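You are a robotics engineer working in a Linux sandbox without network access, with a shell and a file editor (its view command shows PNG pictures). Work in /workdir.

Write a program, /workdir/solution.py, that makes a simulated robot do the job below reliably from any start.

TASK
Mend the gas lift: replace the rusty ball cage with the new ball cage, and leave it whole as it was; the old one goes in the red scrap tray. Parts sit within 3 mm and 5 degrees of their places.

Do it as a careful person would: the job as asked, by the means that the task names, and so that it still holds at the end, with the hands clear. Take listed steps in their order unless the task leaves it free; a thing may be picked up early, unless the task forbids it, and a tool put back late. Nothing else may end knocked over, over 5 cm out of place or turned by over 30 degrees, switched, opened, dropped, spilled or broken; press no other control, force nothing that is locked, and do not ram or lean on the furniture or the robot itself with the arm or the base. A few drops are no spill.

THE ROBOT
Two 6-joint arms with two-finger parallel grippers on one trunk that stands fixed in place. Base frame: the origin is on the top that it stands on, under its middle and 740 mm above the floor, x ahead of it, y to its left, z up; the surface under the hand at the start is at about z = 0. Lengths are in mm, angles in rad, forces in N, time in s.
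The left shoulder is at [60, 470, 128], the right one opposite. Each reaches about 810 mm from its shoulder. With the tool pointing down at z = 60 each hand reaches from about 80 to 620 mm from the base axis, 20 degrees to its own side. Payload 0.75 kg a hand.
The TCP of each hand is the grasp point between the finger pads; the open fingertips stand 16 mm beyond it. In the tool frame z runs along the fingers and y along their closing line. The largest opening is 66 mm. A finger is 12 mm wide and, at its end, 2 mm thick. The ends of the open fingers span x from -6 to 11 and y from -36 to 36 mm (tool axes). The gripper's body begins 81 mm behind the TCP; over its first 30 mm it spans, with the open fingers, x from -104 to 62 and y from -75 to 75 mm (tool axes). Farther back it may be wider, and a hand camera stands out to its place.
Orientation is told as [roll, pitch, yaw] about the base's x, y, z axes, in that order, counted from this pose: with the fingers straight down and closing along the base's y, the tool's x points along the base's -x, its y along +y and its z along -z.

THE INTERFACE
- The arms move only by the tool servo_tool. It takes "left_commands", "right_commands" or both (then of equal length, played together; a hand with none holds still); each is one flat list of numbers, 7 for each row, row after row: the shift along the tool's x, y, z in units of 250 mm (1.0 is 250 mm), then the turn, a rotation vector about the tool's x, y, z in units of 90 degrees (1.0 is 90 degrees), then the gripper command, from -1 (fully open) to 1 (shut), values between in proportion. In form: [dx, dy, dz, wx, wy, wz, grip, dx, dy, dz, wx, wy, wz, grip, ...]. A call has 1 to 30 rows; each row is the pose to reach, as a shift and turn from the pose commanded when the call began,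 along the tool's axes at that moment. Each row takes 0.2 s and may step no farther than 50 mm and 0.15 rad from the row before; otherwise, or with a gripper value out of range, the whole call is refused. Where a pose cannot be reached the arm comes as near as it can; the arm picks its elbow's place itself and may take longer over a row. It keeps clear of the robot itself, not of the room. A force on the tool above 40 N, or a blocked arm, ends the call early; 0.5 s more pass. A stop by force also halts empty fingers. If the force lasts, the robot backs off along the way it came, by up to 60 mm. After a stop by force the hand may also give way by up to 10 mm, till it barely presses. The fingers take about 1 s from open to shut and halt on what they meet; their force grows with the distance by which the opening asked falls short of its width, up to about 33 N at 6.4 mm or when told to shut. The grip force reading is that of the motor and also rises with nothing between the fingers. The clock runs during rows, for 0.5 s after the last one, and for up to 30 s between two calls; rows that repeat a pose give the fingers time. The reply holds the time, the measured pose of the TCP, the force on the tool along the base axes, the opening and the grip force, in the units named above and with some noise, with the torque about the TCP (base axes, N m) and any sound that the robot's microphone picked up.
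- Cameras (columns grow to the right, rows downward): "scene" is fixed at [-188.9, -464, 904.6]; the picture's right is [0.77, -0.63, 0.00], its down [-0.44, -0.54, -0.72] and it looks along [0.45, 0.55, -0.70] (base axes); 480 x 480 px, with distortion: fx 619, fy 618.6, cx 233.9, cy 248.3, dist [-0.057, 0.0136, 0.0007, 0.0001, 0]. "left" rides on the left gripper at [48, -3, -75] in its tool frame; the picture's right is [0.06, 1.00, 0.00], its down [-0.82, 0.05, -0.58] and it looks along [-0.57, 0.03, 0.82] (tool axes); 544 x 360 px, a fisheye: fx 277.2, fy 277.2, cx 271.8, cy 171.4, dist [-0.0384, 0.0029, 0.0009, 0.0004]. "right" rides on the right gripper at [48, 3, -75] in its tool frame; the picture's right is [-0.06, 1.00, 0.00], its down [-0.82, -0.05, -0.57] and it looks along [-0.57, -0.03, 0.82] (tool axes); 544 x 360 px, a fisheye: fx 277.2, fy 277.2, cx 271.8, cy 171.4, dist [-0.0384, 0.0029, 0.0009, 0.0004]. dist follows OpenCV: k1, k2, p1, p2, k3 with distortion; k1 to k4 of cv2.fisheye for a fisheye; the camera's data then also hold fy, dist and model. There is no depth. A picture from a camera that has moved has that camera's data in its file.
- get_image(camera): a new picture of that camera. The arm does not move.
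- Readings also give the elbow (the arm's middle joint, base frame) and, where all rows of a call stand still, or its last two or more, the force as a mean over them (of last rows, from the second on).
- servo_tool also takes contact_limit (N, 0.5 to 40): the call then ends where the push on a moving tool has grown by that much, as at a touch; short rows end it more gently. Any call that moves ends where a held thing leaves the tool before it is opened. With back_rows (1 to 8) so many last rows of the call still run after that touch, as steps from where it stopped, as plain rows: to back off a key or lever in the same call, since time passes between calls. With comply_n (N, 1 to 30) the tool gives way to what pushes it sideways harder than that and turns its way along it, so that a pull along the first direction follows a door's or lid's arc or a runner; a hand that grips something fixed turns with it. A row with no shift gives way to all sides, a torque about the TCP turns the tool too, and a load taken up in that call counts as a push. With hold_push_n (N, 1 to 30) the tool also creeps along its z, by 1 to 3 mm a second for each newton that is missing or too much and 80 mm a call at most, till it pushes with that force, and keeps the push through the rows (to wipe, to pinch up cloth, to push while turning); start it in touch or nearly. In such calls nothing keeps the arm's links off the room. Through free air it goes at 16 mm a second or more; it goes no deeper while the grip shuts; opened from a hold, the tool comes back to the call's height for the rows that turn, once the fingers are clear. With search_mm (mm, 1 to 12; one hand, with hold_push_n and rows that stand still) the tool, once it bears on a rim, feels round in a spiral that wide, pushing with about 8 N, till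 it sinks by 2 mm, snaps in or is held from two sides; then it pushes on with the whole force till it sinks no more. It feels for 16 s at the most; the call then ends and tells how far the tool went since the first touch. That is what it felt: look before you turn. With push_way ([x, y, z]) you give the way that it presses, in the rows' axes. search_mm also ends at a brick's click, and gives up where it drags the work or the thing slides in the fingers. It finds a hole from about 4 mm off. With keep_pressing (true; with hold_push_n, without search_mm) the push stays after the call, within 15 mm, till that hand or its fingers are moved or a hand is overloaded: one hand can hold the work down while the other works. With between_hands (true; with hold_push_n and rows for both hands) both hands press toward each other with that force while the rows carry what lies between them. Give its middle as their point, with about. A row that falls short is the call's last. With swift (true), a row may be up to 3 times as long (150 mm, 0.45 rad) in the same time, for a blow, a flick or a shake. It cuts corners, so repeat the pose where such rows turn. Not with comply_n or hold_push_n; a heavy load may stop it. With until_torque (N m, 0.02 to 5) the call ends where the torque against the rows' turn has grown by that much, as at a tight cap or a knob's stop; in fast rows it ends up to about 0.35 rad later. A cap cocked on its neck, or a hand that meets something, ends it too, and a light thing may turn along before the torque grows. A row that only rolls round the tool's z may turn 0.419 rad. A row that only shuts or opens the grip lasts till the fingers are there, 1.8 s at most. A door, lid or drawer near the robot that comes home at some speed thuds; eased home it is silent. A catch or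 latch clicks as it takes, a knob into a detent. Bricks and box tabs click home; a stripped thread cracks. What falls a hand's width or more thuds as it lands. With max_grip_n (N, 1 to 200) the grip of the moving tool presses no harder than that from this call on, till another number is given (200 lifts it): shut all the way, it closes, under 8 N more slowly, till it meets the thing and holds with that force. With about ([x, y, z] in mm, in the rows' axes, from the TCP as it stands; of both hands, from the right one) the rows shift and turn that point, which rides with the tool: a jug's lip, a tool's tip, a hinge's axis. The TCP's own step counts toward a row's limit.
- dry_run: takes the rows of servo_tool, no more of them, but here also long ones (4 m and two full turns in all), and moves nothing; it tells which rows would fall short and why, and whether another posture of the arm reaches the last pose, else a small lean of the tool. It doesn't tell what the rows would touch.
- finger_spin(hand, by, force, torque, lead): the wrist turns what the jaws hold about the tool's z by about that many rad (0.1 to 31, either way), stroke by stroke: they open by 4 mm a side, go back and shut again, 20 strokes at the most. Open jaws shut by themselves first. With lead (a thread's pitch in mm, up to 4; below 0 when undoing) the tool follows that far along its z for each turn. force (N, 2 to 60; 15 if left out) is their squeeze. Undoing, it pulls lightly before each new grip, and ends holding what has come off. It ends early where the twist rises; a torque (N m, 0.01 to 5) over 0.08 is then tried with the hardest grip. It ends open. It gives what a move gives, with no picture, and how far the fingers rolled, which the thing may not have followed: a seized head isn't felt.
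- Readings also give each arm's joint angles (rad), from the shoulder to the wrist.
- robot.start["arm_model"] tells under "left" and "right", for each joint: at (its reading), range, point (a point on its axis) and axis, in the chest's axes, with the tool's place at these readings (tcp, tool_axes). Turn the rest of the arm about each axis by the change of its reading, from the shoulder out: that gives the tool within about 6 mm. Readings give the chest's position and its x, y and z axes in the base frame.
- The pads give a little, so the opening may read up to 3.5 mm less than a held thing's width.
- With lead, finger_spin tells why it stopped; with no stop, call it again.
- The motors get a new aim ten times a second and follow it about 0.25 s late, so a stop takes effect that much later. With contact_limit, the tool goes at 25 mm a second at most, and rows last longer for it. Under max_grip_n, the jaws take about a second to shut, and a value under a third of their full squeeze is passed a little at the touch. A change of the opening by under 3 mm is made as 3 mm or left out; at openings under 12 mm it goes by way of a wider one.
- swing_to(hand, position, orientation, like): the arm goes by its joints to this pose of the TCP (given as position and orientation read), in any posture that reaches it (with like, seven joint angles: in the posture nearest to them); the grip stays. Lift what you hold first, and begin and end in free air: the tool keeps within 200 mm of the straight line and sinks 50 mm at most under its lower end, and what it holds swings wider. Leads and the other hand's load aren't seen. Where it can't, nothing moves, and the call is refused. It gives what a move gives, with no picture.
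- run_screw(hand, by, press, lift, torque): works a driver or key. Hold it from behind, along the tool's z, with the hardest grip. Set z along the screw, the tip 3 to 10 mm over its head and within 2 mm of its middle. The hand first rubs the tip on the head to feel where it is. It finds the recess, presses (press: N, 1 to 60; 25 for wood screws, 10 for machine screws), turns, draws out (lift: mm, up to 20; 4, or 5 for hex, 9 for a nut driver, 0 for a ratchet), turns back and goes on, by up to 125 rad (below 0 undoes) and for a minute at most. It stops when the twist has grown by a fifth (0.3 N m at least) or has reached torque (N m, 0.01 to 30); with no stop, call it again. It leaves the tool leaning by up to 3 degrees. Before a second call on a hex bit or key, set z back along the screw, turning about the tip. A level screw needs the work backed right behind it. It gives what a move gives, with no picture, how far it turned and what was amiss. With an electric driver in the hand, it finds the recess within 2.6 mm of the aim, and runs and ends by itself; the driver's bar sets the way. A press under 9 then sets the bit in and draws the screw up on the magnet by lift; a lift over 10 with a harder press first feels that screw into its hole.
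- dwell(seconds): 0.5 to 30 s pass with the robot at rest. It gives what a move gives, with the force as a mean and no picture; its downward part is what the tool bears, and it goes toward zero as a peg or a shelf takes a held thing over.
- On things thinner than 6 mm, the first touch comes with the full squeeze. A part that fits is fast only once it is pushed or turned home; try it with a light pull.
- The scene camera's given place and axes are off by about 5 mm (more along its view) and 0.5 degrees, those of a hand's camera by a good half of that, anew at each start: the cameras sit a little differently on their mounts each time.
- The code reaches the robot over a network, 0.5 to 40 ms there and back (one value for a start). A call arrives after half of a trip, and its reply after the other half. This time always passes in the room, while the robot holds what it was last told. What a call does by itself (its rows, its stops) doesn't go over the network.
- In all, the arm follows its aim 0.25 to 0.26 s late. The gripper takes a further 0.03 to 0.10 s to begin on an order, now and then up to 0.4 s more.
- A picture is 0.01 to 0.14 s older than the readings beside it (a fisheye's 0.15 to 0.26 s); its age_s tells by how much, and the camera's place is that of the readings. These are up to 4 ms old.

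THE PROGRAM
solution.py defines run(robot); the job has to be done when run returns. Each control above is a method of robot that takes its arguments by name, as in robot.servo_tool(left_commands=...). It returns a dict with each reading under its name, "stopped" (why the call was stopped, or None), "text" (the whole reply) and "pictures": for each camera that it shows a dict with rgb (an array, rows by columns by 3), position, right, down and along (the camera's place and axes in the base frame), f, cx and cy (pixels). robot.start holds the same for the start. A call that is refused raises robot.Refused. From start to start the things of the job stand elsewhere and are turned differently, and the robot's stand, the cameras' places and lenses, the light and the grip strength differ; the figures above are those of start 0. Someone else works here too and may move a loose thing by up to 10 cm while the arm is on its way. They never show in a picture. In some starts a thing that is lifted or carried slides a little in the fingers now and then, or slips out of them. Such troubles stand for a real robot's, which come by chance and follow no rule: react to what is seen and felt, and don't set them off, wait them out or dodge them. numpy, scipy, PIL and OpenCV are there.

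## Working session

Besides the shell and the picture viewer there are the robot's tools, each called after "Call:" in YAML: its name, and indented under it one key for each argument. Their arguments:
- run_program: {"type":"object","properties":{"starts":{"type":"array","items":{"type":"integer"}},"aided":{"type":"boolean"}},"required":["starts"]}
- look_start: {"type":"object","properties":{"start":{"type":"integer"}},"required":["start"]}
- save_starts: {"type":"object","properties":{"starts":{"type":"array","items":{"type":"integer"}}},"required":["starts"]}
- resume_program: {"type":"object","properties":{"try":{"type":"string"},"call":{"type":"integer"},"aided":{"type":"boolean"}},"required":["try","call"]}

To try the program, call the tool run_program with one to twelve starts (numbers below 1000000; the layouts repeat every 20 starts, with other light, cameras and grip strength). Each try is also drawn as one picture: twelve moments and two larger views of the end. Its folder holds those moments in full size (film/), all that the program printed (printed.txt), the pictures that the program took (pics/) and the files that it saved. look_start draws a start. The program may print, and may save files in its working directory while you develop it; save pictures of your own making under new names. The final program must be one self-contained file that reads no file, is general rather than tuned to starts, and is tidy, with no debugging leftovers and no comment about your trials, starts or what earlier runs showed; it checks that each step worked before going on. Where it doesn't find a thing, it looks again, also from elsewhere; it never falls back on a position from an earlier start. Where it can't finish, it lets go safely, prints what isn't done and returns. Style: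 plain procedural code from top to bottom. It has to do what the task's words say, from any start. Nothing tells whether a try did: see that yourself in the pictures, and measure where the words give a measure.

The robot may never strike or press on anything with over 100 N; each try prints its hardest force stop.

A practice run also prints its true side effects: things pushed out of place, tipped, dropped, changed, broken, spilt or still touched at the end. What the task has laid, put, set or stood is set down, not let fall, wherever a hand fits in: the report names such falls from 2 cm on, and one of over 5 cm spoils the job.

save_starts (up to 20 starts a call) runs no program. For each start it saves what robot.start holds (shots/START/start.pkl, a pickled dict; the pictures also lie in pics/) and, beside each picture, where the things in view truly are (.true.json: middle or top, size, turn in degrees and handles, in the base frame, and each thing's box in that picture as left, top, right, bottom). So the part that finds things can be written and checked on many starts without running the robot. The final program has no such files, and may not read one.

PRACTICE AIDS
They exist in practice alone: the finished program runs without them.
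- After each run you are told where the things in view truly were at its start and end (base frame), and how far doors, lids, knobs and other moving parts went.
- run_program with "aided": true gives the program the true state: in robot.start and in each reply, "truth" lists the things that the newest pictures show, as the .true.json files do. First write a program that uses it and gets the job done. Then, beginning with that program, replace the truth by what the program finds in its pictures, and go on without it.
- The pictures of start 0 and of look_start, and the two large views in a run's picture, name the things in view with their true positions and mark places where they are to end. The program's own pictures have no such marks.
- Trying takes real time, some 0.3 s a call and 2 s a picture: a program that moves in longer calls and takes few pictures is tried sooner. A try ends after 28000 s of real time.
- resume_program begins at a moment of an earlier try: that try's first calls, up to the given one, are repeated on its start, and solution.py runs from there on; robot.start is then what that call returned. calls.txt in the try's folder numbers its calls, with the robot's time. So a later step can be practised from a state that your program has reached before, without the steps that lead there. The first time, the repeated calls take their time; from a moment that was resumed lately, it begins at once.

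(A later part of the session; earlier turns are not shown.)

```bash
cd /workdir && cat src/b_vision.py src/c_find.py src/dev.py mk.sh lg.sh dev/sm.sh
```

```text
# ---------------------------------------------------------------- shapes

def circle(centre, axis, radius, count=48):
    u = unit(np.cross(axis, [.3, 1., .1]))
    v, angle = np.cross(axis, u), np.arange(count)[:, None] * 2 * np.pi / count
    return centre + radius * (np.cos(angle) * u + np.sin(angle) * v), np.cos(angle) * v - np.sin(angle) * u


def segment(p, q, count=12):
    return p + (q - p) * ((np.arange(count) + .5) / count)[:, None], np.tile(unit(q - p), (count, 1))


def join(lines):
    return tuple(np.concatenate(x) for x in zip(*lines))


def outline(eye, solids):
    """Points and tangents on the rims and flanks of round solids, each given by its foot, axis and profile."""
    lines = []
    for foot, axis, profile in solids:
        out = eye - foot - axis * ((eye - foot) @ axis)
        near = min(profile[0][0] / np.linalg.norm(out), .999)
        long = np.r_[False, np.diff(profile, axis=0)[:, 1] > 15, False]
        for k, (radius, z) in enumerate(profile):
            if not (long[k] and long[k + 1]):
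                lines.append(circle(foot + z * axis, axis, radius))
            for side in (1, -1) * int(long[k]):
                way = near * unit(out) + side * np.sqrt(1 - near ** 2) * np.cross(axis, unit(out))
                lower_radius, lower = profile[k - 1]
                lines.append(segment(foot + (lower + 2) * axis + lower_radius * way, foot + (z - 2) * axis + radius * way,
                                     int(8 + (z - lower) / 6)))
    return join(lines)


def hidden(X, eye, solids):
    """Which points lie behind one of the solids."""
    behind = np.zeros(len(X), bool)
    for foot, axis, profile in solids:
        start_z, ray_z = (eye - foot) @ axis, (X - eye) @ axis + 1e-9
        start, ray = eye - foot - start_z * axis, X - eye - ray_z[:, None] * axis
        a, b = (ray * ray).sum(1) + 1e-9, ray @ start
        for (lower_radius, lower), (radius, z) in zip(profile, profile[1:]):
            root = np.sqrt(np.maximum(b * b - a * (start @ start - (min(lower_radius, radius) - .15) ** 2), 0))
            ends = np.sort([(lower + .1 - start_z) / ray_z, (z - .1 - start_z) / ray_z], axis=0)
            behind |= np.maximum((-b - root) / a, ends[0]).clip(0) < np.minimum((root - b) / a, ends[1]).clip(None, 1)
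    return behind


# ---------------------------------------------------------------- pictures

def make_picture(data):
    rgb = cv2.GaussianBlur(data['rgb'].astype(np.float32), (0, 0), .6)
    return SimpleNamespace(rgb=rgb, data=data, mask=np.zeros(rgb.shape[:2], np.uint8), eye=np.array(data['position']),
                           axes=np.column_stack([data['right'], data['down'], data['along']]))


def project(pic, X):
    """Pixels of points given in the camera's axes."""
    c, k, off_axis = pic.data, pic.data['dist'], np.hypot(X[..., 0], X[..., 1]) + 1e-9
    angle = np.arctan2(off_axis, X[..., 2])
    if c['model'] == 'fisheye':
        size = angle * np.polyval([k[3], k[2], k[1], k[0], 1], angle ** 2)
    else:
        slope = np.tan(np.minimum(angle, 1.))
        size = slope * np.polyval([k[4], k[1], k[0], 1], slope ** 2)
    return X[..., :2] * (size / off_axis)[..., None] * [c['f'], c['fy']] + [c['cx'], c['cy']]


def pixels(pic, X):
    return project(pic, (X - pic.eye) @ pic.axes)


def sample(image, px):
    return cv2.remap(image, px.astype(np.float32), None, cv2.INTER_LINEAR, borderMode=cv2.BORDER_REPLICATE)


def in_view(pic, px):
    size = np.array(pic.mask.shape[::-1])
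    cell = np.clip(px, 0, size - 1).astype(int)
    return ((px > 2) & (px < size - 3)).all(-1) & (pic.mask[cell[..., 1], cell[..., 0]] == 0)


def look(arm):
    """A picture of the hand's camera, with the fingers masked."""
    pic = make_picture(arm.robot.get_image(camera=arm.hand)['pictures'][arm.hand])
    for side in (-1, 1):
        corners = (FINGER_OUTLINE + [0, arm.width / 2, 0]) * [1, side, 1]
        rim = join([segment(p, q) for p, q in zip(corners, np.roll(corners, -1, 0))])[0]
        cv2.fillPoly(pic.mask, [np.round(project(pic, (rim - arm.eye) @ arm.lens)).astype(np.int32)], 1)
    pic.eye, pic.axes = arm.p + arm.R @ arm.eye, arm.R @ arm.lens
    return pic


def image_lines(pic, X, T):
    """Pixels and normals of edge points given in the camera's axes."""
    px = project(pic, X)
    along = project(pic, X + .05 * T) - px
    return px, along[:, ::-1] * [1, -1] / (np.linalg.norm(along, axis=1)[:, None] + 1e-12)


def nearest_edges(pic, px, normal, reach):
    """Distance along each normal to the likeliest edge, and that edge's contrast."""
    steps = np.arange(-reach - .5, reach + .6, .5)
    at, along = px[:, None] + normal[:, None] * steps[:, None], (normal[:, ::-1] * [1, -1])[:, None]
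    profile = sum(sample(pic.rgb, at + k * along) for k in (-1, 0, 1)) / 3
    slope = np.linalg.norm(profile[:, 2:] - profile[:, :-2], axis=2)
    peak = (slope[:, 1:-1] >= slope[:, :-2]) & (slope[:, 1:-1] > slope[:, 2:])
    best = (peak * np.sqrt(slope[:, 1:-1]) * np.exp(-(steps[2:-2] / reach) ** 2)).argmax(1)
    before, top, after = (slope[np.arange(len(px)), best + k] for k in range(3))
    shift = .25 * np.clip((before - after) / (before - 2 * top + after - 1e-6), -1, 1)
    return steps[best + 2] + shift, top * peak.any(1)


def fit_edges(pic, model, mean, spread, start=None, reaches=(6, 4, 3, 2, 2)):
    """Fits a model, which gives points, tangents and which of them show, to the picture's edges.

    The prior is mean + spread @ unit noise. Gives the values, the share of points on an edge, and the new spread."""
    u = np.zeros(len(mean)) if start is None else np.linalg.solve(spread, start - mean)
    for reach in reaches:
        x = mean + spread @ u
        X, T, shown = model(x, True)
        px, normal = image_lines(pic, X, T)
        shown = shown & in_view(pic, px)
        if shown.sum() < 12:
            return mean, 0., spread
        px, normal = px[shown], normal[shown]
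        distance, contrast = nearest_edges(pic, px, normal, reach)
        J = np.column_stack([((project(pic, model(x + e, False)[0][shown]) - px) * normal).sum(1) * 100
                             for e in spread.T / 100])
        miss = distance
        for width in (1, .6, .35, .25):
            weight = np.clip((contrast - 2) / 8, 0, 1) / (1 + (miss / (width * reach)) ** 2) ** 2
            information = J.T @ (J * weight[:, None]) + np.eye(len(u))
            change = np.linalg.solve(information, J.T @ (weight * distance) - u)
            miss = distance - J @ change
        u = u + change
    share = np.mean((np.abs(miss) < .8) & (contrast > 4))
    return mean + spread @ u, share, spread @ np.linalg.cholesky(np.linalg.inv(information))


def edge_field(rgb, valid):
    """Each pixel's edge direction as a doubled angle, about 1 long on clear edges."""
    rgb = cv2.GaussianBlur(rgb, (0, 0), .8)
    gx, gy = cv2.Sobel(rgb, -1, 1, 0) / 8, cv2.Sobel(rgb, -1, 0, 1) / 8
    field = np.dstack([(gx * gx - gy * gy).sum(2), 2 * (gx * gy).sum(2)])
    return field * (valid / (np.linalg.norm(field, axis=2) + 12))[..., None].astype(np.float32)


def best_shift(field, px, normal, reach):
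    """The shift in the picture that lays these points best on its edges, and how well."""
    steps = np.arange(-reach, reach + 1, 1.5)
    shifts = np.stack(np.meshgrid(steps, steps), -1).reshape(-1, 2)
    found = cv2.remap(field, (px + shifts[:, None]).astype(np.float32), None, cv2.INTER_LINEAR)
    match = found[..., 0] * (normal[:, 0] ** 2 - normal[:, 1] ** 2) + found[..., 1] * 2 * normal[:, 0] * normal[:, 1]
    score = (match * np.abs(match)).mean(1)
    return shifts[score.argmax()], score.max()


def top_view(pic, centre, reach, cell):
    """The level plane through the centre as seen from above: colours, what shows, and each cell's place."""
    steps = np.arange(-reach, reach + cell / 2, cell)
    X = centre + np.stack(np.broadcast_arrays(steps, steps[:, None], 0), -1)
    px = pixels(pic, X)
    return sample(pic.rgb, px), in_view(pic, px), X


def tint(rgb):
    """Colour without brightness."""
    return (rgb + 3.) / (np.sum(rgb + 3., axis=-1, keepdims=True))


# ---------------------------------------------------------------- finding things

def calibrate_camera(arm, pic):
    """Finds the camera's true mount from the edges of the open fingers."""
    pic.mask[:] = 0
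    X, T = join([segment(*(edge + [0, arm.width / 2, 0]) * [1, side, 1], 20) for edge in FINGER_EDGES for side in (-1, 1)])

    def model(x, _):
        axes = turn(x[3:]) @ arm.lens
        return (X - x[:3]) @ axes, T @ axes, np.ones(len(X), bool)
    x, share, _ = fit_edges(pic, model, np.r_[arm.eye, 0, 0, 0], np.diag([3, 3, 3, .005, .005, .005]),
                            reaches=(16, 12, 8, 4, 2, 2))
    if share > .7:
        arm.eye, arm.lens = x[:3], turn(x[3:]) @ arm.lens
    return share > .7


def search(pic, part, around, reach):
    """The likeliest places of a part's foot on the level of a given place, best first."""
    cell, score = max(part.radius / 14, np.linalg.norm(around + part.height * UP - pic.eye) / 330), 0.
    for radius, height in part.profile[-2 if part.hole == 0 else -1:] + [(part.hole, part.height)] * (part.hole > 0):
        rgb, valid, X = top_view(pic, around + height * UP, reach + 2 * part.radius, cell)
        steps = np.arange(-int(radius / cell) - 3, int(radius / cell) + 4)
        distance, angle = np.hypot(steps, steps[:, None]) * cell, 2 * np.arctan2(steps[:, None], steps)
        ring = np.exp(-((distance - radius) / cell) ** 2)
        field = edge_field(rgb, valid)
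        score = score + sum(cv2.filter2D(field[..., k], -1, ring * wave(angle) / ring.sum())
                            for k, wave in enumerate((np.cos, np.sin))) * (1 if radius > part.hole else .4)
    steps = np.arange(-int(part.radius / cell), int(part.radius / cell) + 1) * cell
    face = np.abs(np.hypot(steps, steps[:, None]) - .68 * part.radius) < .15 * part.radius
    colour = tint(cv2.filter2D(rgb, -1, face / face.sum()))
    score = score * np.exp(-(np.linalg.norm(colour - part.tint, axis=2) / .16) ** 2)
    peaks = np.argwhere((score == cv2.dilate(score, np.ones((15, 15)))) & (score > .12))
    return [at_height(X[i, j], around[2]) for i, j in sorted(peaks, key=lambda ij: -score[ij[0], ij[1]])[:4]]


def fit_part(pic, part, foot, axis, spread, blockers=(), reach=0):
    """A part's foot and axis from its edges, and the share of them that fit. The spread is (mm, mm high, rad)."""
    def pose(x):
        tilted = turn([x[3], x[4], 0]) @ axis
        return x[:3] - part.hold * tilted, tilted

    def model(x, check):
        foot, axis = pose(x)
        solid, top = [(foot, axis, part.profile)], foot + part.height * axis
        lines = [outline(pic.eye, solid)] + [circle(end, axis, part.hole, 24) for end in (top, foot + part.profile[0][1] * axis) if part.hole]
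        X, T = join(lines)
        shown = check and ~hidden(X, pic.eye, solid)
        if check and part.hole:
            ray = pic.eye - X[-24:]
            shown[-24:] = np.linalg.norm(X[-24:] + ray * ((top - X[-24:]) @ axis / (ray @ axis))[:, None] - top, axis=1) < part.hole
        return (X - pic.eye) @ pic.axes, T @ pic.axes, check and shown & ~hidden(X, pic.eye, blockers)
    mean, spread = np.r_[foot + part.hold * axis, 0, 0], np.diag(np.array(spread)[[0, 0, 1, 2, 2]])
    start = align(pic, model, mean, spread, mean, reach) if reach else mean
    x, share, _ = fit_edges(pic, model, mean, spread, start, (4, 3, 2, 2))
    return *pose(x), share


def align(pic, model, mean, spread, x, reach, groups=(slice(None),)):
    """A rough fit: each group of a model's points is shifted as a whole to where it matches best."""
    field = edge_field(pic.rgb, pic.mask == 0)
    X, T, shown = model(x, True)
    px, normal = image_lines(pic, X, T)
    shown, shift, used = shown & in_view(pic, px), np.zeros_like(px), np.zeros(len(px), bool)
    for group in groups:
        points = np.arange(len(px))[group][shown[group]]
        if len(points) > 15:
            shift[points], used[points] = best_shift(field, px[points], normal[points], reach)[0], True
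    J = np.column_stack([(project(pic, model(x + e, False)[0][used]) - px[used]).ravel() * 100 for e in spread.T / 100])
    pull = J.T @ shift[used].ravel() / 50 - np.linalg.solve(spread, x - mean)
    return x + spread @ np.linalg.solve(J.T @ J / 50 + np.eye(len(x)), pull)


def plate_edges(centre, yaw):
    corners = centre + PLATE @ turn(yaw * UP).T
    return join([segment(.92 * p + .08 * q, .08 * p + .92 * q, 20) for p, q in zip(corners, np.roll(corners, -1, 0))])


def lift_solids(site, centre):
    """The solids of the lift as it stands now, leaving out those that the column covers."""
    covered = site.parts['column'] in site.stack
    return [(centre, UP, profile) for profile in ([ROD] if covered else CORE)] + [
        (centre + part.seat * UP, UP, part.profile) for part in site.stack if not covered or part.top > 230]


def is_upright(arm):
    return arm.R[2, 2] < -.97


def pin_height(arm, site, mean, variance):
    """Narrows the joints' offsets to those with which the fingertips were at the cap's top when they touched it."""
    p, R, J, _ = forward(arm, site.touch + mean[:6])
    slope = np.r_[J[2] + np.cross(J[3:].T, R @ TIP)[:, 2], 0, 0, 0]
    gain = variance @ slope / (slope @ variance @ slope + .1 ** 2)
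    return mean + gain * (site.parts['cap'].top - (p + R @ TIP)[2]), variance - np.outer(gain, slope @ variance)


def fit_lift(arm, pic, site, reaches):
    """Fits the joints' offsets and the lift's place and yaw to the lift's edges."""
    def model(x, check):
        p, R = forward(arm, arm.q + x[:6])[:2]
        eye, axes, centre = p + R @ arm.eye, R @ arm.lens, np.r_[x[6:8], 0]
        solids = lift_solids(site, centre)
        X, T = join([plate_edges(centre, x[8]), outline(eye, solids)])
        load = [(p + R @ arm.held.foot, R @ arm.held.axis, arm.held.profile)] if arm.held else []
        return (X - eye) @ axes, T @ axes, check and ~hidden(X, eye, solids + [(centre, UP, CLAMP)] + load)
    mean = np.r_[site.offset, site.centre[:2], site.yaw]
    variance = site.spread @ site.spread.T + np.diag(np.r_[DRIFT, 0, 0, 0] ** 2)
    if site.touch is not None and is_upright(arm):
        mean, variance = pin_height(arm, site, mean, variance)
    x, spread = mean, np.linalg.cholesky(variance)
    for reach in reaches:
        x = align(pic, model, mean, spread, x, reach, (slice(80), slice(80, None)))
    return fit_edges(pic, model, mean, spread, x)


def adopt(arm, pic, site, x, spread):
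    """Takes over a fit of the lift. The offsets change with the posture, so only those of the upright hand are kept."""
    set_offset(arm, x[:6])
    site.centre = np.r_[x[6:8], 0]
    if is_upright(arm):
        site.offset, site.yaw, site.spread = x[:6], x[8], spread
    pic.eye, pic.axes = arm.p + arm.R @ arm.eye, arm.R @ arm.lens


def plate_yaw(pic, centre):
    field, scores = edge_field(pic.rgb, pic.mask == 0), {}
    for yaw in np.radians(np.arange(0, 180, 6)):
        X, T = plate_edges(centre, yaw)
        scores[yaw] = best_shift(field, *image_lines(pic, (X - pic.eye) @ pic.axes, T @ pic.axes), 30)[1]
    return max(scores, key=scores.get)


# ---- dev only
import pickle, time, traceback, copy, functools
np.set_printoptions(precision=1, suppress=True, linewidth=200, floatmode='fixed')
D = SimpleNamespace(n=0, calls=0, arm=None, site=None, log=open('log.txt', 'w'), depth=0, t0=time.time())
def LOG(*a):
    print(f"[{D.calls:4d} {D.arm.reply['clock'] if D.arm else 0:6.1f}]" + ' ' * D.depth, *a, file=D.log, flush=True)
class Counted:
    def __init__(self, robot): self.robot = robot; self.start = robot.start; self.Refused = robot.Refused
    def __getattr__(self, name):
        def call(**k):
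            r = getattr(self.robot, name)(**k); D.calls += 1
            if r.get('stopped'): LOG('STOPPED', r['stopped'])
            extra = [l for l in r['text'].split('\n') if any(w in l for w in ('sound', 'hear', 'approached', 'click', 'thud'))]
            if extra: LOG('TEXT', extra)
            if 'truth' in r and name == 'get_image': D.truth = r['truth']
            return r
        return call
def state():
    a = {k: v for k, v in vars(D.arm).items() if k not in ('robot',)}
    a['reply'] = {k: v for k, v in a['reply'].items() if k not in ('pictures', 'truth')}
    return a, D.site
def wrap(name, before=None, after=None):
    f = globals()[name]
    @functools.wraps(f)
    def g(*a, **k):
        if before: before(*a, **k)
        r = f(*a, **k)
        if after: after(r, *a, **k)
        return r
    globals()[name] = g
def truth_of(words):
    return [(t['name'], t.get('centre'), t.get('tilt')) for t in getattr(D, 'truth', []) if any(w in t['name'] for w in words) and 'arm' not in t['name']]
def after_look(pic, arm):
    D.n += 1; pickle.dump((pic.data, state(), getattr(D, 'truth', None)), open(f'p{D.n:03d}.pkl', 'wb')); LOG(f'look p{D.n:03d} tip', place_of(arm, TIP), 'w', arm.width, [(n[:5], c, t) for n, c, t in truth_of([arm.held.name.split()[0]])] if arm.held else '')
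def before_carry(arm, site, part, deliver):
    D.site = site; pickle.dump((state(), D.n), open(f's_{D.calls}.pkl', 'wb')); LOG('=====', part.name, deliver.__name__, f'real {time.time() - D.t0:.0f}')
def set_site(arm, site): D.arm, D.site = arm, site
wrap('look', after=after_look)
wrap('find_lift', before=set_site)
wrap('carry', before=before_carry)
wrap('calibrate_camera', after=lambda r, arm, pic: LOG('calib', r, arm.eye))
wrap('fit_lift', after=lambda r, arm, *a, **k: LOG(f'fit_lift {r[1]:.2f} moves tip by', (lambda p, R, *_: p + R @ TIP)(*forward(arm, arm.q + r[0][:6])) - place_of(arm, TIP), 'off', np.degrees(r[0][:6]), r[0][6:8]))
wrap('fit_part', after=lambda r, pic, part, foot, *a, **k: (r[2] > .4 and a[0][2] or a[1][0] < 5) and LOG(f'fit_part {part.name} {r[2]:.2f}', r[0], 'd', r[0] - foot, 'tilt', np.degrees(r[1][:2])))
wrap('measure_load', after=lambda r, arm, pic: LOG('load', arm.held.name, arm.held.foot, np.degrees(arm.held.axis[:2])))
wrap('nudge', after=lambda r, arm, point, shift: LOG('  nudge', shift, '->', place_of(arm, point), 'F', arm.force, 'w', arm.width))
wrap('descend', before=lambda arm, point, target, *a: LOG('descend', place_of(arm, point), 'to', target, a, 'F', arm.force), after=lambda r, arm, point, target, *a: LOG('descended', r, 'miss', place_of(arm, point) - target))
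wrap('slide', after=lambda r, arm, point, target, *a, **k: LOG('slide', target, 'miss', place_of(arm, point) - target, 'F', arm.force))
wrap('travel', after=lambda r, arm, site, point, target, R: LOG('travel', r, target, 'miss', place_of(arm, point) - target, np.degrees(turn_of(arm.R @ R.T)), 'sag', arm.sag * 1000))
wrap('set_grip', after=lambda r, arm, w: LOG('grip', w, '->', arm.width, 'tip', place_of(arm, TIP), 'F', arm.force))
wrap('ease', after=lambda r, arm: LOG('ease tip', place_of(arm, TIP), 'F', arm.force))
wrap('share_of', after=lambda r, c, pic, spot, radius: radius < 60 and LOG(f'share_of {r:.2f}', spot))
wrap('spot_tray', after=lambda r, arm, pic: LOG('tray', r[0], f'{r[1]:.0f}'))
wrap('feel_top', after=lambda r, arm, site, part, *a: LOG(f'FELT {part.name} {r[1]:.1f} at {r[0]:.1f} tip', place_of(arm, TIP), a))
wrap('identify', after=lambda r, pic, site, part, *a: LOG('identify', part.name, *r))
wrap('topple', before=lambda *a: LOG('TOPPLE'))
wrap('grasp', after=lambda r, arm, part, foot, *a: LOG(f'GRASPED {part.name} w {arm.width} tip-foot', place_of(arm, part.point) - foot))
FL = open('follow.txt', 'w')
def before_follow(arm, path): D.f = (arm.q.copy(), arm.sag.copy(), np.clip(np.diff([arm.q] + path, axis=0) / .0005, -1, 1)[-1], path[-1], len(path), arm.held.name if arm.held else '', getattr(arm, 'play', PLAY).copy())
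wrap('follow', before=before_follow, after=lambda r, arm, path: (FL.write(repr((D.calls, r, D.f[4], D.f[5], [x.tolist() for x in (*D.f[:4], arm.q, D.f[6])])) + '\n'), FL.flush()))
DL = open('drive.txt', 'w')
wrap('drive', after=lambda r, arm, aims: (DL.write(repr((D.calls, len(aims), np.round(arm.motor, 5).tolist(), np.round(arm.q, 5).tolist(), np.round(centred(arm, arm.q) - arm.q, 5).tolist(), arm.force.tolist(), list(arm.reply['right_wrist_torque']), np.round(arm.p, 2).tolist(), arm.grip, arm.reply['clock'])) + '\n'), DL.flush()))
_print = print
def print(*a, **k):
    _print(*a, **k)
    if 'file' not in k: LOG('PRINT', *a)
_run = run
def run(robot):
    robot = Counted(robot)
    if not RESUME and 'fresh' in globals(): return fresh(robot)
    if not RESUME: return _run(robot)
    (a, site), D.n = pickle.load(open(f'/workdir/runs/{RESUME[0]}/s_{RESUME[1]}.pkl', 'rb')); D.calls = RESUME[1]
    vars(site).setdefault('touch', None)
    arm = SimpleNamespace(**a); arm.robot = robot; set_site(arm, site)
    for name, part in site.parts.items():
        vars(part).update({k: v for k, v in vars(make_part(name)).items() if k != 'place'})
    covering = ['cap', 'clip', 'brass washer', 'column', 'fibre washer', 'race']
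    steps = [(name, park) for name in covering] + [('rusty cage', scrap)] + [(name, put_on) for name in ['new cage'] + covering[::-1]]
    try:
        if 'experiment' in globals(): return experiment(arm, site)
        for name, deliver in steps[RESUME[2]:RESUME[3]]: carry(arm, site, site.parts[name], deliver)
        if RESUME[3] > 13: withdraw(arm, site)
    except Trouble as t: print('Stopped:', t)
    pickle.dump((state(), D.n), open(f's_{D.calls}.pkl', 'wb'))
#!/bin/bash
# mk.sh [resume tuple] [experiment.py] -> dev build ; mk.sh final -> clean build
cd /workdir
cat src/a_base.py src/b_vision.py src/c_find.py src/d_move.py src/e_job.py > solution.py
if [ "$1" != final ]; then cat src/dev.py >> solution.py; echo "RESUME = ${1:-None}" >> solution.py; [ -n "$2" ] && cat $2 >> solution.py; fi
python3 -c "import ast;ast.parse(open('solution.py').read())"; wc -l solution.py
#!/bin/bash
# lg.sh run from to : log between calls, compact
awk -v a=${2:-0} -v b=${3:-99999} '{c=substr($0,2,4)+0; if(c>=a&&c<=b) print}' /workdir/runs/$1/log.txt | sed 's/  */ /g; s/\[ /[/g; s/ sag .*//' | cut -c1-160
#!/bin/bash
# sm.sh run : one-line-per-step summary of each start's log
for d in /workdir/runs/$1_start*; do echo "## $(basename $d)"; grep -E "=====|FELT|GRASPED|PRINT|STOPPED|TEXT|TOPPLE" $d/log.txt | sed -E 's/^\[ *([0-9]+) +[0-9.]+\] /\1 /; s/ real [0-9]+//; s/ at [0-9.]+ tip.*//; s/GRASPED [a-z ]+ w ([0-9.]+) tip-foot \[ *([-0-9.]+) +([-0-9.]+) +([-0-9.]+)\]/G \1@\4/; s/FELT [a-z ]+ /F /; s/TEXT //; s/PRINT //; s/heard: //; s/; trying again//' | awk '/=====/{printf "\n%s", $0; next} {$1=""; printf " |%s", $0} END{print ""}' | sed 's/===== //' | cut -c1-${2:-260}; done
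```

```bash
cd /workdir && ls runs/032_start12 | head -30 && cat runs/032_start12/printed.txt | tail -30; grep -n "brass" runs/032_start12/log.txt | head -60; grep -c TOPPLE runs/032_start*/log.txt
```

```text
calls.txt
drive.txt
film
film.png
follow.txt
log.txt
p001.pkl
p002.pkl
p003.pkl
p004.pkl
p005.pkl
p006.pkl
p007.pkl
p008.pkl
p009.pkl
p010.pkl
p011.pkl
p012.pkl
p013.pkl
p014.pkl
p015.pkl
p016.pkl
p017.pkl
p018.pkl
p019.pkl
p020.pkl
p021.pkl
p022.pkl
p023.pkl
p024.pkl
fibre washer: it is not on the lift; trying again
brass washer: it does not go down to its seat; trying again
brass washer: it does not go down to its seat; trying again
brass washer: it does not go down to its seat; trying again
brass washer: it does not go down to its seat; trying again
brass washer: it does not go down to its seat; trying again
brass washer: it does not go down to its seat; trying again
brass washer: it does not go down to its seat; trying again
brass washer: it does not go down to its seat; trying again
brass washer: it does not go down to its seat; trying again
brass washer: it does not go down to its seat; trying again
Stopped: the brass washer could not be moved.
Not done: put on the brass washer, put on the clip, put on the cap
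105:[  72   81.2] ===== brass washer park real 127
123:[  86   98.0] FELT brass washer 0.1 at 237.1 tip [ 295.9 -163.4  236.7] ()
131:[  91  102.3] GRASPED brass washer w 26.4 tip-foot [-0.4  0.1  0.1]
134:[  94  107.8] look p008 tip [ 273.7 -337.0  107.6] w 26.2 [('brass', [270.0, -333.0, 110.0], 1)]
135:[  94  107.8] fit_part brass washer 0.76 [ 274.1 -337.0  107.2] d [ 0.4 -0.1 -0.1] tilt [ 0.5 -0.7]
136:[  94  107.8] load brass washer [ 2.2 -0.3 16.4] [ 0.1 -1.0]
763:[ 564  614.7] ===== brass washer put_on real 850
767:[ 567  620.2] fit_part brass washer 0.89 [ 272.2 -337.5   -0.3] d [ 0.5 -0.3 -0.3] tilt [-0.1 -0.2]
768:[ 567  620.2] fit_part brass washer 0.41 [ 300.8 -394.2   -0.1] d [ 0.5  0.2 -0.1] tilt [-0.1  0.1]
769:[ 567  620.2] identify brass washer [ 272.2 -337.5    0.0] [0.0 0.0 1.0]
772:[ 569  622.1] fit_part brass washer 0.88 [ 271.8 -337.2   -0.5] d [ 0.2 -0.0 -0.5] tilt [0.5 0.0]
773:[ 569  622.1] identify brass washer [ 271.8 -337.2    0.0] [0.0 0.0 1.0]
786:[ 579  631.0] GRASPED brass washer w 26.2 tip-foot [ 1.2 -0.5  0.4]
789:[ 582  637.1] look p045 tip [ 291.2 -163.0  274.2] w 26.2 [('brass', [284.0, -159.0, 275.0], 4)]
791:[ 582  637.1] fit_part brass washer 0.64 [ 291.2 -164.1  273.9] d [ 0.3 -0.1  0.0] tilt [2.7 3.2]
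792:[ 582  637.1] load brass washer [ 2.4 -0.3 16.3] [-4.7 -0.0]
842:[ 623  670.4] PRINT brass washer: it does not go down to its seat; trying again
844:[ 625  671.8] look p046 tip [ 295.6 -161.2  273.3] w 25.0 [('brass', [288.0, -158.0, 276.0], 17)]
846:[ 625  671.8] fit_part brass washer 0.47 [ 295.9 -161.1  273.0] d [-0.0  0.0 -0.0] tilt [2.6 3.7]
847:[ 625  671.8] fit_part brass washer 0.66 [ 295.5 -162.1  273.3] d [-0.4 -1.1  0.3] tilt [ 4.0 12.2]
848:[ 625  671.8] load brass washer [ 3.5 -0.6 16.0] [-12.5   4.0]
901:[ 669  707.6] PRINT brass washer: it does not go down to its seat; trying again
903:[ 671  709.0] look p047 tip [ 295.5 -158.2  267.4] w 24.8 [('brass', [287.0, -155.0, 270.0], 16)]
905:[ 671  709.0] fit_part brass washer 0.63 [ 295.3 -159.3  267.4] d [-0.2 -0.0 -0.1] tilt [ 4.2 12.7]
906:[ 671  709.0] load brass washer [ 3.7 -0.4 16.0] [-12.8   4.2]
959:[ 715  744.9] PRINT brass washer: it does not go down to its seat; trying again
961:[ 717  746.2] look p048 tip [ 295.6 -159.1  270.8] w 24.8 [('brass', [287.0, -156.0, 273.0], 16)]
963:[ 717  746.2] fit_part brass washer 0.61 [ 295.4 -160.3  270.8] d [ 0.1 -0.1  0.1] tilt [ 4.1 12.8]
964:[ 717  746.2] load brass washer [ 3.7 -0.6 15.9] [-12.8   4.4]
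1018:[ 762  782.8] PRINT brass washer: it does not go down to its seat; trying again
1020:[ 764  784.1] look p049 tip [ 294.2 -160.4  273.7] w 24.8 [('brass', [286.0, -157.0, 276.0], 16)]
1022:[ 764  784.1] fit_part brass washer 0.60 [ 293.4 -161.6  273.5] d [-0.2  0.0 -0.2] tilt [ 5.2 12.9]
1023:[ 764  784.1] load brass washer [ 3.9 -0.4 16.2] [-13.6   3.8]
1076:[ 808  820.0] PRINT brass washer: it does not go down to its seat; trying again
1078:[ 810  821.3] look p050 tip [ 295.1 -160.1  271.6] w 24.8 [('brass', [287.0, -157.0, 274.0], 16)]
1080:[ 810  821.3] fit_part brass washer 0.60 [ 294.7 -161.6  271.2] d [-0.2  0.1 -0.2] tilt [ 6.3 13.0]
1081:[ 810  821.3] load brass washer [ 3.9 -0.1 16.3] [-14.0   2.8]
1133:[ 853  856.5] PRINT brass washer: it does not go down to its seat; trying again
1135:[ 855  857.9] look p051 tip [ 296.1 -159.5  271.0] w 24.8 [('brass', [288.0, -156.0, 274.0], 16)]
1137:[ 855  857.9] fit_part brass washer 0.67 [ 295.8 -161.0  270.6] d [ 0.0  0.0 -0.0] tilt [ 6.6 12.5]
1138:[ 855  857.9] load brass washer [ 3.9 -0.1 16.4] [-14.1   2.1]
1190:[ 898  893.0] PRINT brass washer: it does not go down to its seat; trying again
1192:[ 900  894.4] look p052 tip [ 296.7 -158.5  268.0] w 24.8 [('brass', [288.0, -155.0, 271.0], 15)]
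1194:[ 900  894.4] fit_part brass washer 0.65 [ 295.8 -159.3  267.7] d [-0.1 -0.1  0.1] tilt [ 6.7 11.8]
1195:[ 900  894.4] load brass washer [ 4.0 -0.1 16.3] [-13.5   1.8]
1249:[ 945  930.9] PRINT brass washer: it does not go down to its seat; trying again
1251:[ 947  932.2] look p053 tip [ 294.9 -158.8  272.6] w 24.8 [('brass', [286.0, -156.0, 275.0], 15)]
1253:[ 947  932.2] fit_part brass washer 0.55 [ 294.3 -160.7  272.3] d [-0.1  0.1 -0.0] tilt [ 7.2 11.6]
1254:[ 947  932.2] load brass washer [ 4.0 -0.0 16.3] [-13.5   1.1]
1302:[ 986  964.0] PRINT brass washer: it does not go down to its seat; trying again
1304:[ 988  965.3] look p054 tip [ 297.2 -159.3  270.5] w 24.8 [('brass', [288.0, -155.0, 273.0], 15)]
1306:[ 988  965.3] fit_part brass washer 0.60 [ 294.9 -159.5  270.3] d [ 0.0 -0.1  0.0] tilt [ 7.5 10.7]
1307:[ 988  965.3] load brass washer [ 4.0 -0.1 16.3] [-13.2   0.6]
1361:[1033 1002.0] PRINT brass washer: it does not go down to its seat; trying again
1362:[1033 1002.0] PRINT Stopped: the brass washer could not be moved.
1363:[1033 1002.0] PRINT Not done: put on the brass washer, put on the clip, put on the cap
1365:[1035 1005.9] look p055 tip [ 274.5 -336.5  108.8] w 24.8 [('brass', [269.0, -333.0, 112.0], 14)]
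1366:[1035 1005.9] fit_part brass washer 0.65 [ 273.1 -337.2  108.6] d [-0.2  0.1  0.0] tilt [10.3  7.6]
1367:[1035 1005.9] load brass washer [ 4.1  0.1 16.2] [-12.9   1.2]
runs/032_start10/log.txt:0
runs/032_start11/log.txt:0
runs/032_start12/log.txt:0
runs/032_start13/log.txt:0
runs/032_start14/log.txt:0
runs/032_start15/log.txt:0
runs/032_start3/log.txt:0
runs/032_start4/log.txt:0
runs/032_start6/log.txt:0
runs/032_start7/log.txt:0
runs/032_start8/log.txt:0
runs/032_start9/log.txt:0
```

```bash
cd /workdir && ./lg.sh 032_start12 579 669
```

```text
[579 631.0] grip 0 -> 26.2 tip [273.1 -337.7 0.4] F [-2.9 -0.8 6.7]
[579 631.0] GRASPED brass washer w 26.2 tip-foot [1.2 -0.5 0.4]
[580 632.7] slide [273.1 -337.7 35.4] miss [0.9 -1.0 1.1] F [-4.3 -1.6 -3.6]
[581 637.1] travel True [294.6 -160.8 271.5] miss [-3.4 -2.3 2.4] [0.5 -0.3 0.3]
[582 637.1] look p045 tip [291.2 -163.0 274.2] w 26.2 [('brass', [284.0, -159.0, 275.0], 4)]
[582 637.1] fit_lift 0.75 moves tip by [-0.2 -1.0 -0.0] off [0.1 -0.0 0.3 -2.2 -1.1 1.6] [294.8 -160.8]
[582 637.1] fit_part brass washer 0.64 [291.2 -164.1 273.9] d [0.3 -0.1 0.0] tilt [2.7 3.2]
[582 637.1] load brass washer [2.4 -0.3 16.3] [-4.7 -0.0]
[582 637.1] descend [291.2 -164.1 273.9] to [294.8 -160.8 226.0] (7,) F [-5.1 -8.3 -5.9]
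[583 637.9] nudge [2.5 2.3 -2.2] -> [293.5 -161.2 271.9] F [-3.5 -5.4 -2.0] w 26.2
[584 638.6] nudge [0.9 0.3 -2.2] -> [295.1 -159.3 270.5] F [-2.5 -2.0 0.6] w 26.2
[585 639.4] nudge [-0.2 -1.0 -2.2] -> [296.0 -159.2 269.6] F [0.6 2.9 4.5] w 26.2
[586 640.1] nudge [-0.8 -1.1 -2.2] -> [295.6 -161.1 267.8] F [-1.3 0.1 0.0] w 26.2
[587 640.8] nudge [-0.5 0.2 -2.1] -> [294.5 -160.5 264.7] F [2.5 2.5 4.7] w 26.2
[588 641.6] nudge [0.2 -0.2 -2.1] -> [294.5 -160.7 262.2] F [3.1 4.2 5.6] w 26.2
[589 642.3] nudge [0.2 -0.1 -2.3] -> [294.7 -160.3 257.4] F [3.3 4.9 4.9] w 26.2
[590 643.0] nudge [0.1 -0.3 -2.2] -> [295.1 -160.5 257.0] F [1.7 2.6 4.1] w 26.2
[591 643.8] nudge [-0.2 -0.2 -2.3] -> [295.3 -161.2 255.8] F [2.3 3.0 5.2] w 26.2
[592 644.5] nudge [-0.3 0.3 -2.2] -> [294.3 -161.1 253.0] F [1.7 2.7 5.8] w 26.2
[593 645.2] nudge [0.4 0.3 -2.2] -> [294.2 -160.5 251.4] F [1.5 2.2 4.4] w 26.2
[594 646.0] nudge [0.4 -0.2 -2.2] -> [294.0 -160.6 249.8] F [3.3 6.2 14.7] w 26.2
[595 646.7] nudge [0.6 -0.1 -2.2] -> [295.2 -161.8 247.1] F [1.2 2.6 8.5] w 26.2
[596 647.4] nudge [-0.2 0.7 -2.2] -> [295.4 -161.2 244.6] F [3.3 1.1 12.0] w 25.1
[597 648.1] nudge [-0.4 0.3 -2.2] -> [295.4 -161.1 244.4] F [3.9 2.5 16.3] w 25.0
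[597 648.1] descended True miss [0.6 -0.3 18.4]
[598 649.7] slide [294.2 -160.2 258.5] miss [-1.7 1.7 1.7] F [-4.1 -7.0 -6.8]
[598 649.7] descend [292.5 -158.5 260.2] to [294.2 -160.2 226.0] (7,) F [-4.1 -7.0 -6.8]
[599 650.4] nudge [1.2 -1.2 -2.1] -> [292.8 -158.3 257.8] F [2.6 4.7 4.4] w 25.0
[600 651.1] nudge [0.9 -1.3 -2.3] -> [294.6 -159.3 253.9] F [4.8 5.5 6.3] w 25.0
[601 651.9] nudge [-0.3 -0.6 -2.1] -> [295.6 -160.5 251.5] F [2.8 4.9 4.7] w 25.0
[602 652.6] nudge [-1.0 0.2 -2.1] -> [294.7 -160.7 249.0] F [5.4 5.9 6.0] w 25.0
[603 653.4] nudge [-0.4 0.4 -2.3] -> [295.3 -160.9 247.6] F [6.3 7.2 6.2] w 25.0
[604 654.1] nudge [-0.8 0.5 -2.3] -> [295.1 -160.4 246.4] F [5.3 4.8 5.2] w 25.0
[605 654.8] nudge [-0.6 0.2 -2.1] -> [295.4 -160.7 244.3] F [8.6 5.8 12.0] w 25.0
[606 655.5] nudge [-0.9 0.4 -2.1] -> [295.4 -160.8 244.3] F [7.4 5.2 9.2] w 25.0
[607 656.3] nudge [-0.8 0.5 -2.1] -> [295.4 -160.8 244.3] F [10.0 6.0 15.6] w 25.0
[607 656.3] descended True miss [1.2 -0.6 18.3]
[608 657.8] slide [294.9 -161.7 258.5] miss [-1.1 0.4 -0.5] F [-3.7 -4.3 -7.1]
[608 657.8] descend [293.8 -161.3 258.0] to [294.9 -161.7 226.0] (7,) F [-3.7 -4.3 -7.1]
[609 658.5] nudge [0.8 -0.3 -2.1] -> [295.2 -160.0 256.8] F [3.4 5.2 5.4] w 25.0
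[610 659.3] nudge [-0.2 -1.2 -2.1] -> [295.2 -160.8 254.9] F [2.6 4.3 4.0] w 25.0
[611 660.0] nudge [-0.2 -0.6 -2.1] -> [294.7 -162.0 250.9] F [3.4 6.3 6.3] w 25.0
[612 660.7] nudge [0.1 0.2 -2.3] -> [294.6 -161.9 250.4] F [5.9 7.8 13.1] w 25.0
[612 660.7] descended True miss [-0.2 -0.2 24.4]
[613 662.1] slide [295.4 -160.1 258.5] miss [-2.2 0.5 -1.0] F [-2.3 -3.5 -4.4]
[613 662.1] descend [293.2 -159.6 257.5] to [295.4 -160.1 226.0] (7,) F [-2.3 -3.5 -4.4]
[614 662.8] nudge [1.5 -0.3 -2.2] -> [295.2 -158.9 256.4] F [3.9 5.5 5.3] w 25.0
[615 663.5] nudge [0.1 -0.8 -2.2] -> [295.2 -159.4 254.5] F [3.1 5.7 4.5] w 25.0
[616 664.3] nudge [0.1 -0.5 -2.3] -> [296.2 -160.8 251.6] F [3.7 5.6 5.2] w 25.0
[617 665.0] nudge [-0.6 0.5 -2.3] -> [295.2 -160.4 250.6] F [2.6 1.4 2.9] w 25.0
[618 665.7] nudge [0.2 0.2 -2.3] -> [295.1 -159.9 249.1] F [4.5 4.2 5.1] w 25.0
[619 666.5] nudge [0.2 -0.1 -2.2] -> [295.6 -160.8 245.4] F [2.0 4.4 7.4] w 25.0
[620 667.2] nudge [-0.2 0.5 -2.2] -> [295.2 -161.0 244.3] F [2.4 2.8 12.7] w 25.0
[621 667.9] nudge [0.1 0.7 -2.2] -> [295.3 -161.0 244.2] F [3.1 3.1 12.5] w 25.0
[622 668.6] nudge [0.1 0.7 -2.1] -> [295.2 -161.0 244.2] F [2.4 1.1 15.2] w 25.0
[622 668.6] descended True miss [-0.1 -0.9 18.2]
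[623 670.4] slide [294.8 -160.8 271.5] miss [-1.1 -0.5 -0.5] F [-4.1 -4.3 -6.4]
[623 670.4] PRINT brass washer: it does not go down to its seat; trying again
[624 671.8] travel True [294.8 -160.8 271.5] miss [1.0 -0.6 1.5] [0.2 -0.2 -0.1]
[625 671.8] look p046 tip [295.6 -161.2 273.3] w 25.0 [('brass', [288.0, -158.0, 276.0], 17)]
[625 671.8] fit_lift 0.81 moves tip by [0.1 0.3 0.0] off [0.1 -0.1 0.3 -2.3 -1.2 1.6] [294.8 -160.7]
[625 671.8] fit_part brass washer 0.47 [295.9 -161.1 273.0] d [-0.0 0.0 -0.0] tilt [2.6 3.7]
[625 671.8] fit_part brass washer 0.66 [295.5 -162.1 273.3] d [-0.4 -1.1 0.3] tilt [4.0 12.2]
[625 671.8] load brass washer [3.5 -0.6 16.0] [-12.5 4.0]
[625 671.8] descend [295.5 -162.1 273.3] to [294.8 -160.7 226.0] (7,) F [-5.6 -6.6 -7.0]
[626 672.6] nudge [-0.5 1.0 -2.2] -> [295.0 -161.2 273.3] F [2.8 1.5 3.1] w 25.0
[627 673.4] nudge [-0.1 0.3 -2.2] -> [295.2 -160.8 272.0] F [3.2 4.5 5.1] w 25.0
[628 674.1] nudge [-0.3 0.0 -2.2] -> [294.4 -159.6 268.6] F [3.7 4.2 5.2] w 25.0
[629 674.8] nudge [0.3 -0.8 -2.2] -> [294.2 -160.2 266.9] F [2.3 4.3 5.2] w 25.0
[630 675.6] nudge [0.5 -0.4 -2.2] -> [294.6 -160.1 264.5] F [1.4 4.2 5.5] w 25.0
[631 676.3] nudge [0.1 -0.4 -2.2] -> [294.4 -160.4 261.8] F [4.3 4.8 5.3] w 25.0
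[632 677.0] nudge [0.3 -0.2 -2.2] -> [295.0 -160.5 258.3] F [3.5 5.2 6.0] w 25.0
[633 677.8] nudge [-0.1 -0.1 -2.2] -> [294.9 -161.1 257.7] F [1.1 2.3 1.9] w 25.0
[634 678.5] nudge [-0.1 0.2 -2.2] -> [293.9 -161.1 255.9] F [4.0 3.8 5.2] w 25.0
[635 679.2] nudge [0.6 0.3 -2.2] -> [294.1 -160.9 252.5] F [3.5 4.7 4.6] w 25.0
[636 680.0] nudge [0.5 0.1 -2.2] -> [294.5 -160.2 250.1] F [3.1 4.2 6.2] w 25.0
[637 680.7] nudge [0.2 -0.4 -2.2] -> [295.5 -160.7 247.3] F [3.7 4.4 5.5] w 25.0
[638 681.4] nudge [-0.5 -0.1 -2.1] -> [295.2 -161.8 245.3] F [3.7 2.8 7.2] w 25.0
[639 682.1] nudge [-0.2 0.8 -2.1] -> [295.0 -161.7 244.9] F [3.6 2.2 12.9] w 25.0
[640 682.9] nudge [-0.1 0.7 -2.2] -> [295.1 -161.7 244.9] F [4.9 4.0 15.0] w 25.0
[640 682.9] descended True miss [0.3 -1.0 18.9]
[641 684.4] slide [294.2 -160.1 258.5] miss [-0.8 1.5 -0.5] F [0.1 -1.4 -3.5]
[641 684.4] descend [293.4 -158.7 258.0] to [294.2 -160.1 226.0] (7,) F [0.1 -1.4 -3.5]
[642 685.1] nudge [0.5 -1.0 -2.1] -> [294.3 -158.0 257.9] F [2.0 4.3 4.0] w 25.0
[643 685.9] nudge [-0.1 -1.5 -2.2] -> [294.2 -159.1 254.7] F [3.6 5.4 5.2] w 25.0
[644 686.6] nudge [-0.0 -0.7 -2.1] -> [294.4 -159.8 253.1] F [3.5 5.3 5.8] w 25.0
[645 687.5] nudge [-0.2 -0.2 -2.2] -> [295.5 -161.3 250.8] F [0.4 1.2 2.1] w 25.0
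[646 688.2] nudge [-0.9 0.8 -2.2] -> [294.7 -160.7 248.5] F [4.8 5.3 5.6] w 25.0
[647 689.0] nudge [-0.4 0.4 -2.2] -> [294.9 -161.6 246.3] F [5.3 4.4 6.0] w 25.0
[648 689.7] nudge [-0.5 1.0 -2.2] -> [294.9 -161.8 244.8] F [7.0 4.6 12.2] w 25.0
[649 690.4] nudge [-0.5 1.2 -2.2] -> [294.9 -161.8 244.8] F [6.1 1.0 13.4] w 25.0
[649 690.4] descended True miss [0.7 -1.6 18.8]
[650 692.0] slide [294.9 -161.6 258.5] miss [0.8 -0.1 0.4] F [-1.3 -2.8 -4.1]
[650 692.0] descend [295.7 -161.7 258.9] to [294.9 -161.6 226.0] (7,) F [-1.3 -2.8 -4.1]
[651 692.7] nudge [-0.6 0.1 -2.2] -> [294.9 -160.8 258.4] F [2.6 3.8 4.9] w 25.0
[652 693.4] nudge [-0.0 -0.6 -2.2] -> [294.5 -160.9 256.1] F [4.3 5.3 6.2] w 25.0
[653 694.1] nudge [0.2 -0.5 -2.2] -> [294.9 -160.4 253.5] F [2.5 4.0 4.2] w 25.0
[654 694.9] nudge [-0.0 -0.9 -2.2] -> [295.4 -160.7 253.2] F [0.3 0.6 1.9] w 25.0
[655 695.6] nudge [-0.4 -0.7 -2.1] -> [295.0 -162.5 250.0] F [4.2 5.3 4.9] w 25.0
[656 696.3] nudge [-0.1 0.6 -2.3] -> [295.1 -161.9 246.7] F [5.2 6.0 4.8] w 25.0
[657 697.1] nudge [-0.2 0.2 -2.3] -> [295.2 -161.6 244.8] F [4.3 4.8 8.4] w 25.0
[658 697.8] nudge [-0.2 -0.0 -2.3] -> [295.2 -161.7 244.7] F [4.9 5.4 11.8] w 25.0
[659 698.5] nudge [-0.2 0.1 -2.1] -> [295.2 -161.7 244.6] F [8.0 8.7 17.2] w 25.0
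[659 698.5] descended True miss [0.3 -0.0 18.6]
[660 700.1] slide [295.4 -160.0 258.5] miss [-1.3 1.4 -0.2] F [-2.8 -5.0 -6.4]
[660 700.1] descend [294.1 -158.7 258.3] to [295.4 -160.0 226.0] (7,) F [-2.8 -5.0 -6.4]
[661 700.8] nudge [0.9 -1.0 -2.2] -> [295.5 -157.5 257.0] F [3.6 6.1 4.6] w 25.0
[662 701.5] nudge [-0.1 -1.8 -2.1] -> [295.3 -160.0 253.7] F [3.1 5.7 4.2] w 25.0
[663 702.2] nudge [0.1 -0.0 -2.1] -> [294.9 -160.5 253.0] F [2.8 4.7 5.3] w 25.0
[664 703.0] nudge [0.3 0.4 -2.1] -> [295.0 -160.1 251.8] F [3.0 4.6 5.7] w 25.0
[665 703.7] nudge [0.3 0.1 -2.2] -> [295.4 -160.1 250.5] F [4.1 4.6 5.6] w 25.0
[666 704.4] nudge [-0.0 0.1 -2.3] -> [295.6 -161.3 246.6] F [3.2 5.8 10.4] w 25.0
[667 705.2] nudge [-0.1 0.9 -2.1] -> [295.1 -161.7 244.9] F [3.9 2.0 12.0] w 25.0
[668 705.9] nudge [0.2 1.2 -2.2] -> [295.0 -161.7 244.8] F [2.4 0.5 14.5] w 25.0
[668 705.9] descended True miss [-0.4 -1.7 18.8]
[669 707.6] slide [294.8 -160.7 271.5] miss [-0.1 1.1 -0.2] F [1.0 -0.8 -1.7]
[669 707.6] PRINT brass washer: it does not go down to its seat; trying again
```

```bash
cd /workdir && cat dev/pv.py; python3 dev/pv.py 032_start12 2 2 140,60,400,300 45 46 47 54
```

```text
#!/usr/bin/env python3
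# pv.py run cols scale crop|- n n n ... : montage of pNNN.pkl pictures -> v/out.png
import sys,pickle,cv2,numpy as np
run,cols,sc,crop=sys.argv[1:5]; cols=int(cols); sc=float(sc); ims=[]
for n in sys.argv[5:]:
    r=run
    if ':' in n: r,n=n.split(':')
    im=pickle.load(open(f'/workdir/runs/{r}/p{int(n):03d}.pkl','rb'))[0]['rgb'][...,::-1].copy()
    if crop!='-': x0,y0,x1,y1=map(int,crop.split(',')); im=im[y0:y1,x0:x1]
    im=cv2.resize(im,None,fx=sc,fy=sc,interpolation=cv2.INTER_CUBIC if sc>1 else cv2.INTER_AREA)
    cv2.putText(im,n,(4,14),0,.5,(0,255,255),1); ims.append(im)
while len(ims)%cols: ims.append(ims[0]*0)
cv2.imwrite('/workdir/v/out.png',np.vstack([np.hstack(ims[i:i+cols]) for i in range(0,len(ims),cols)]))
```

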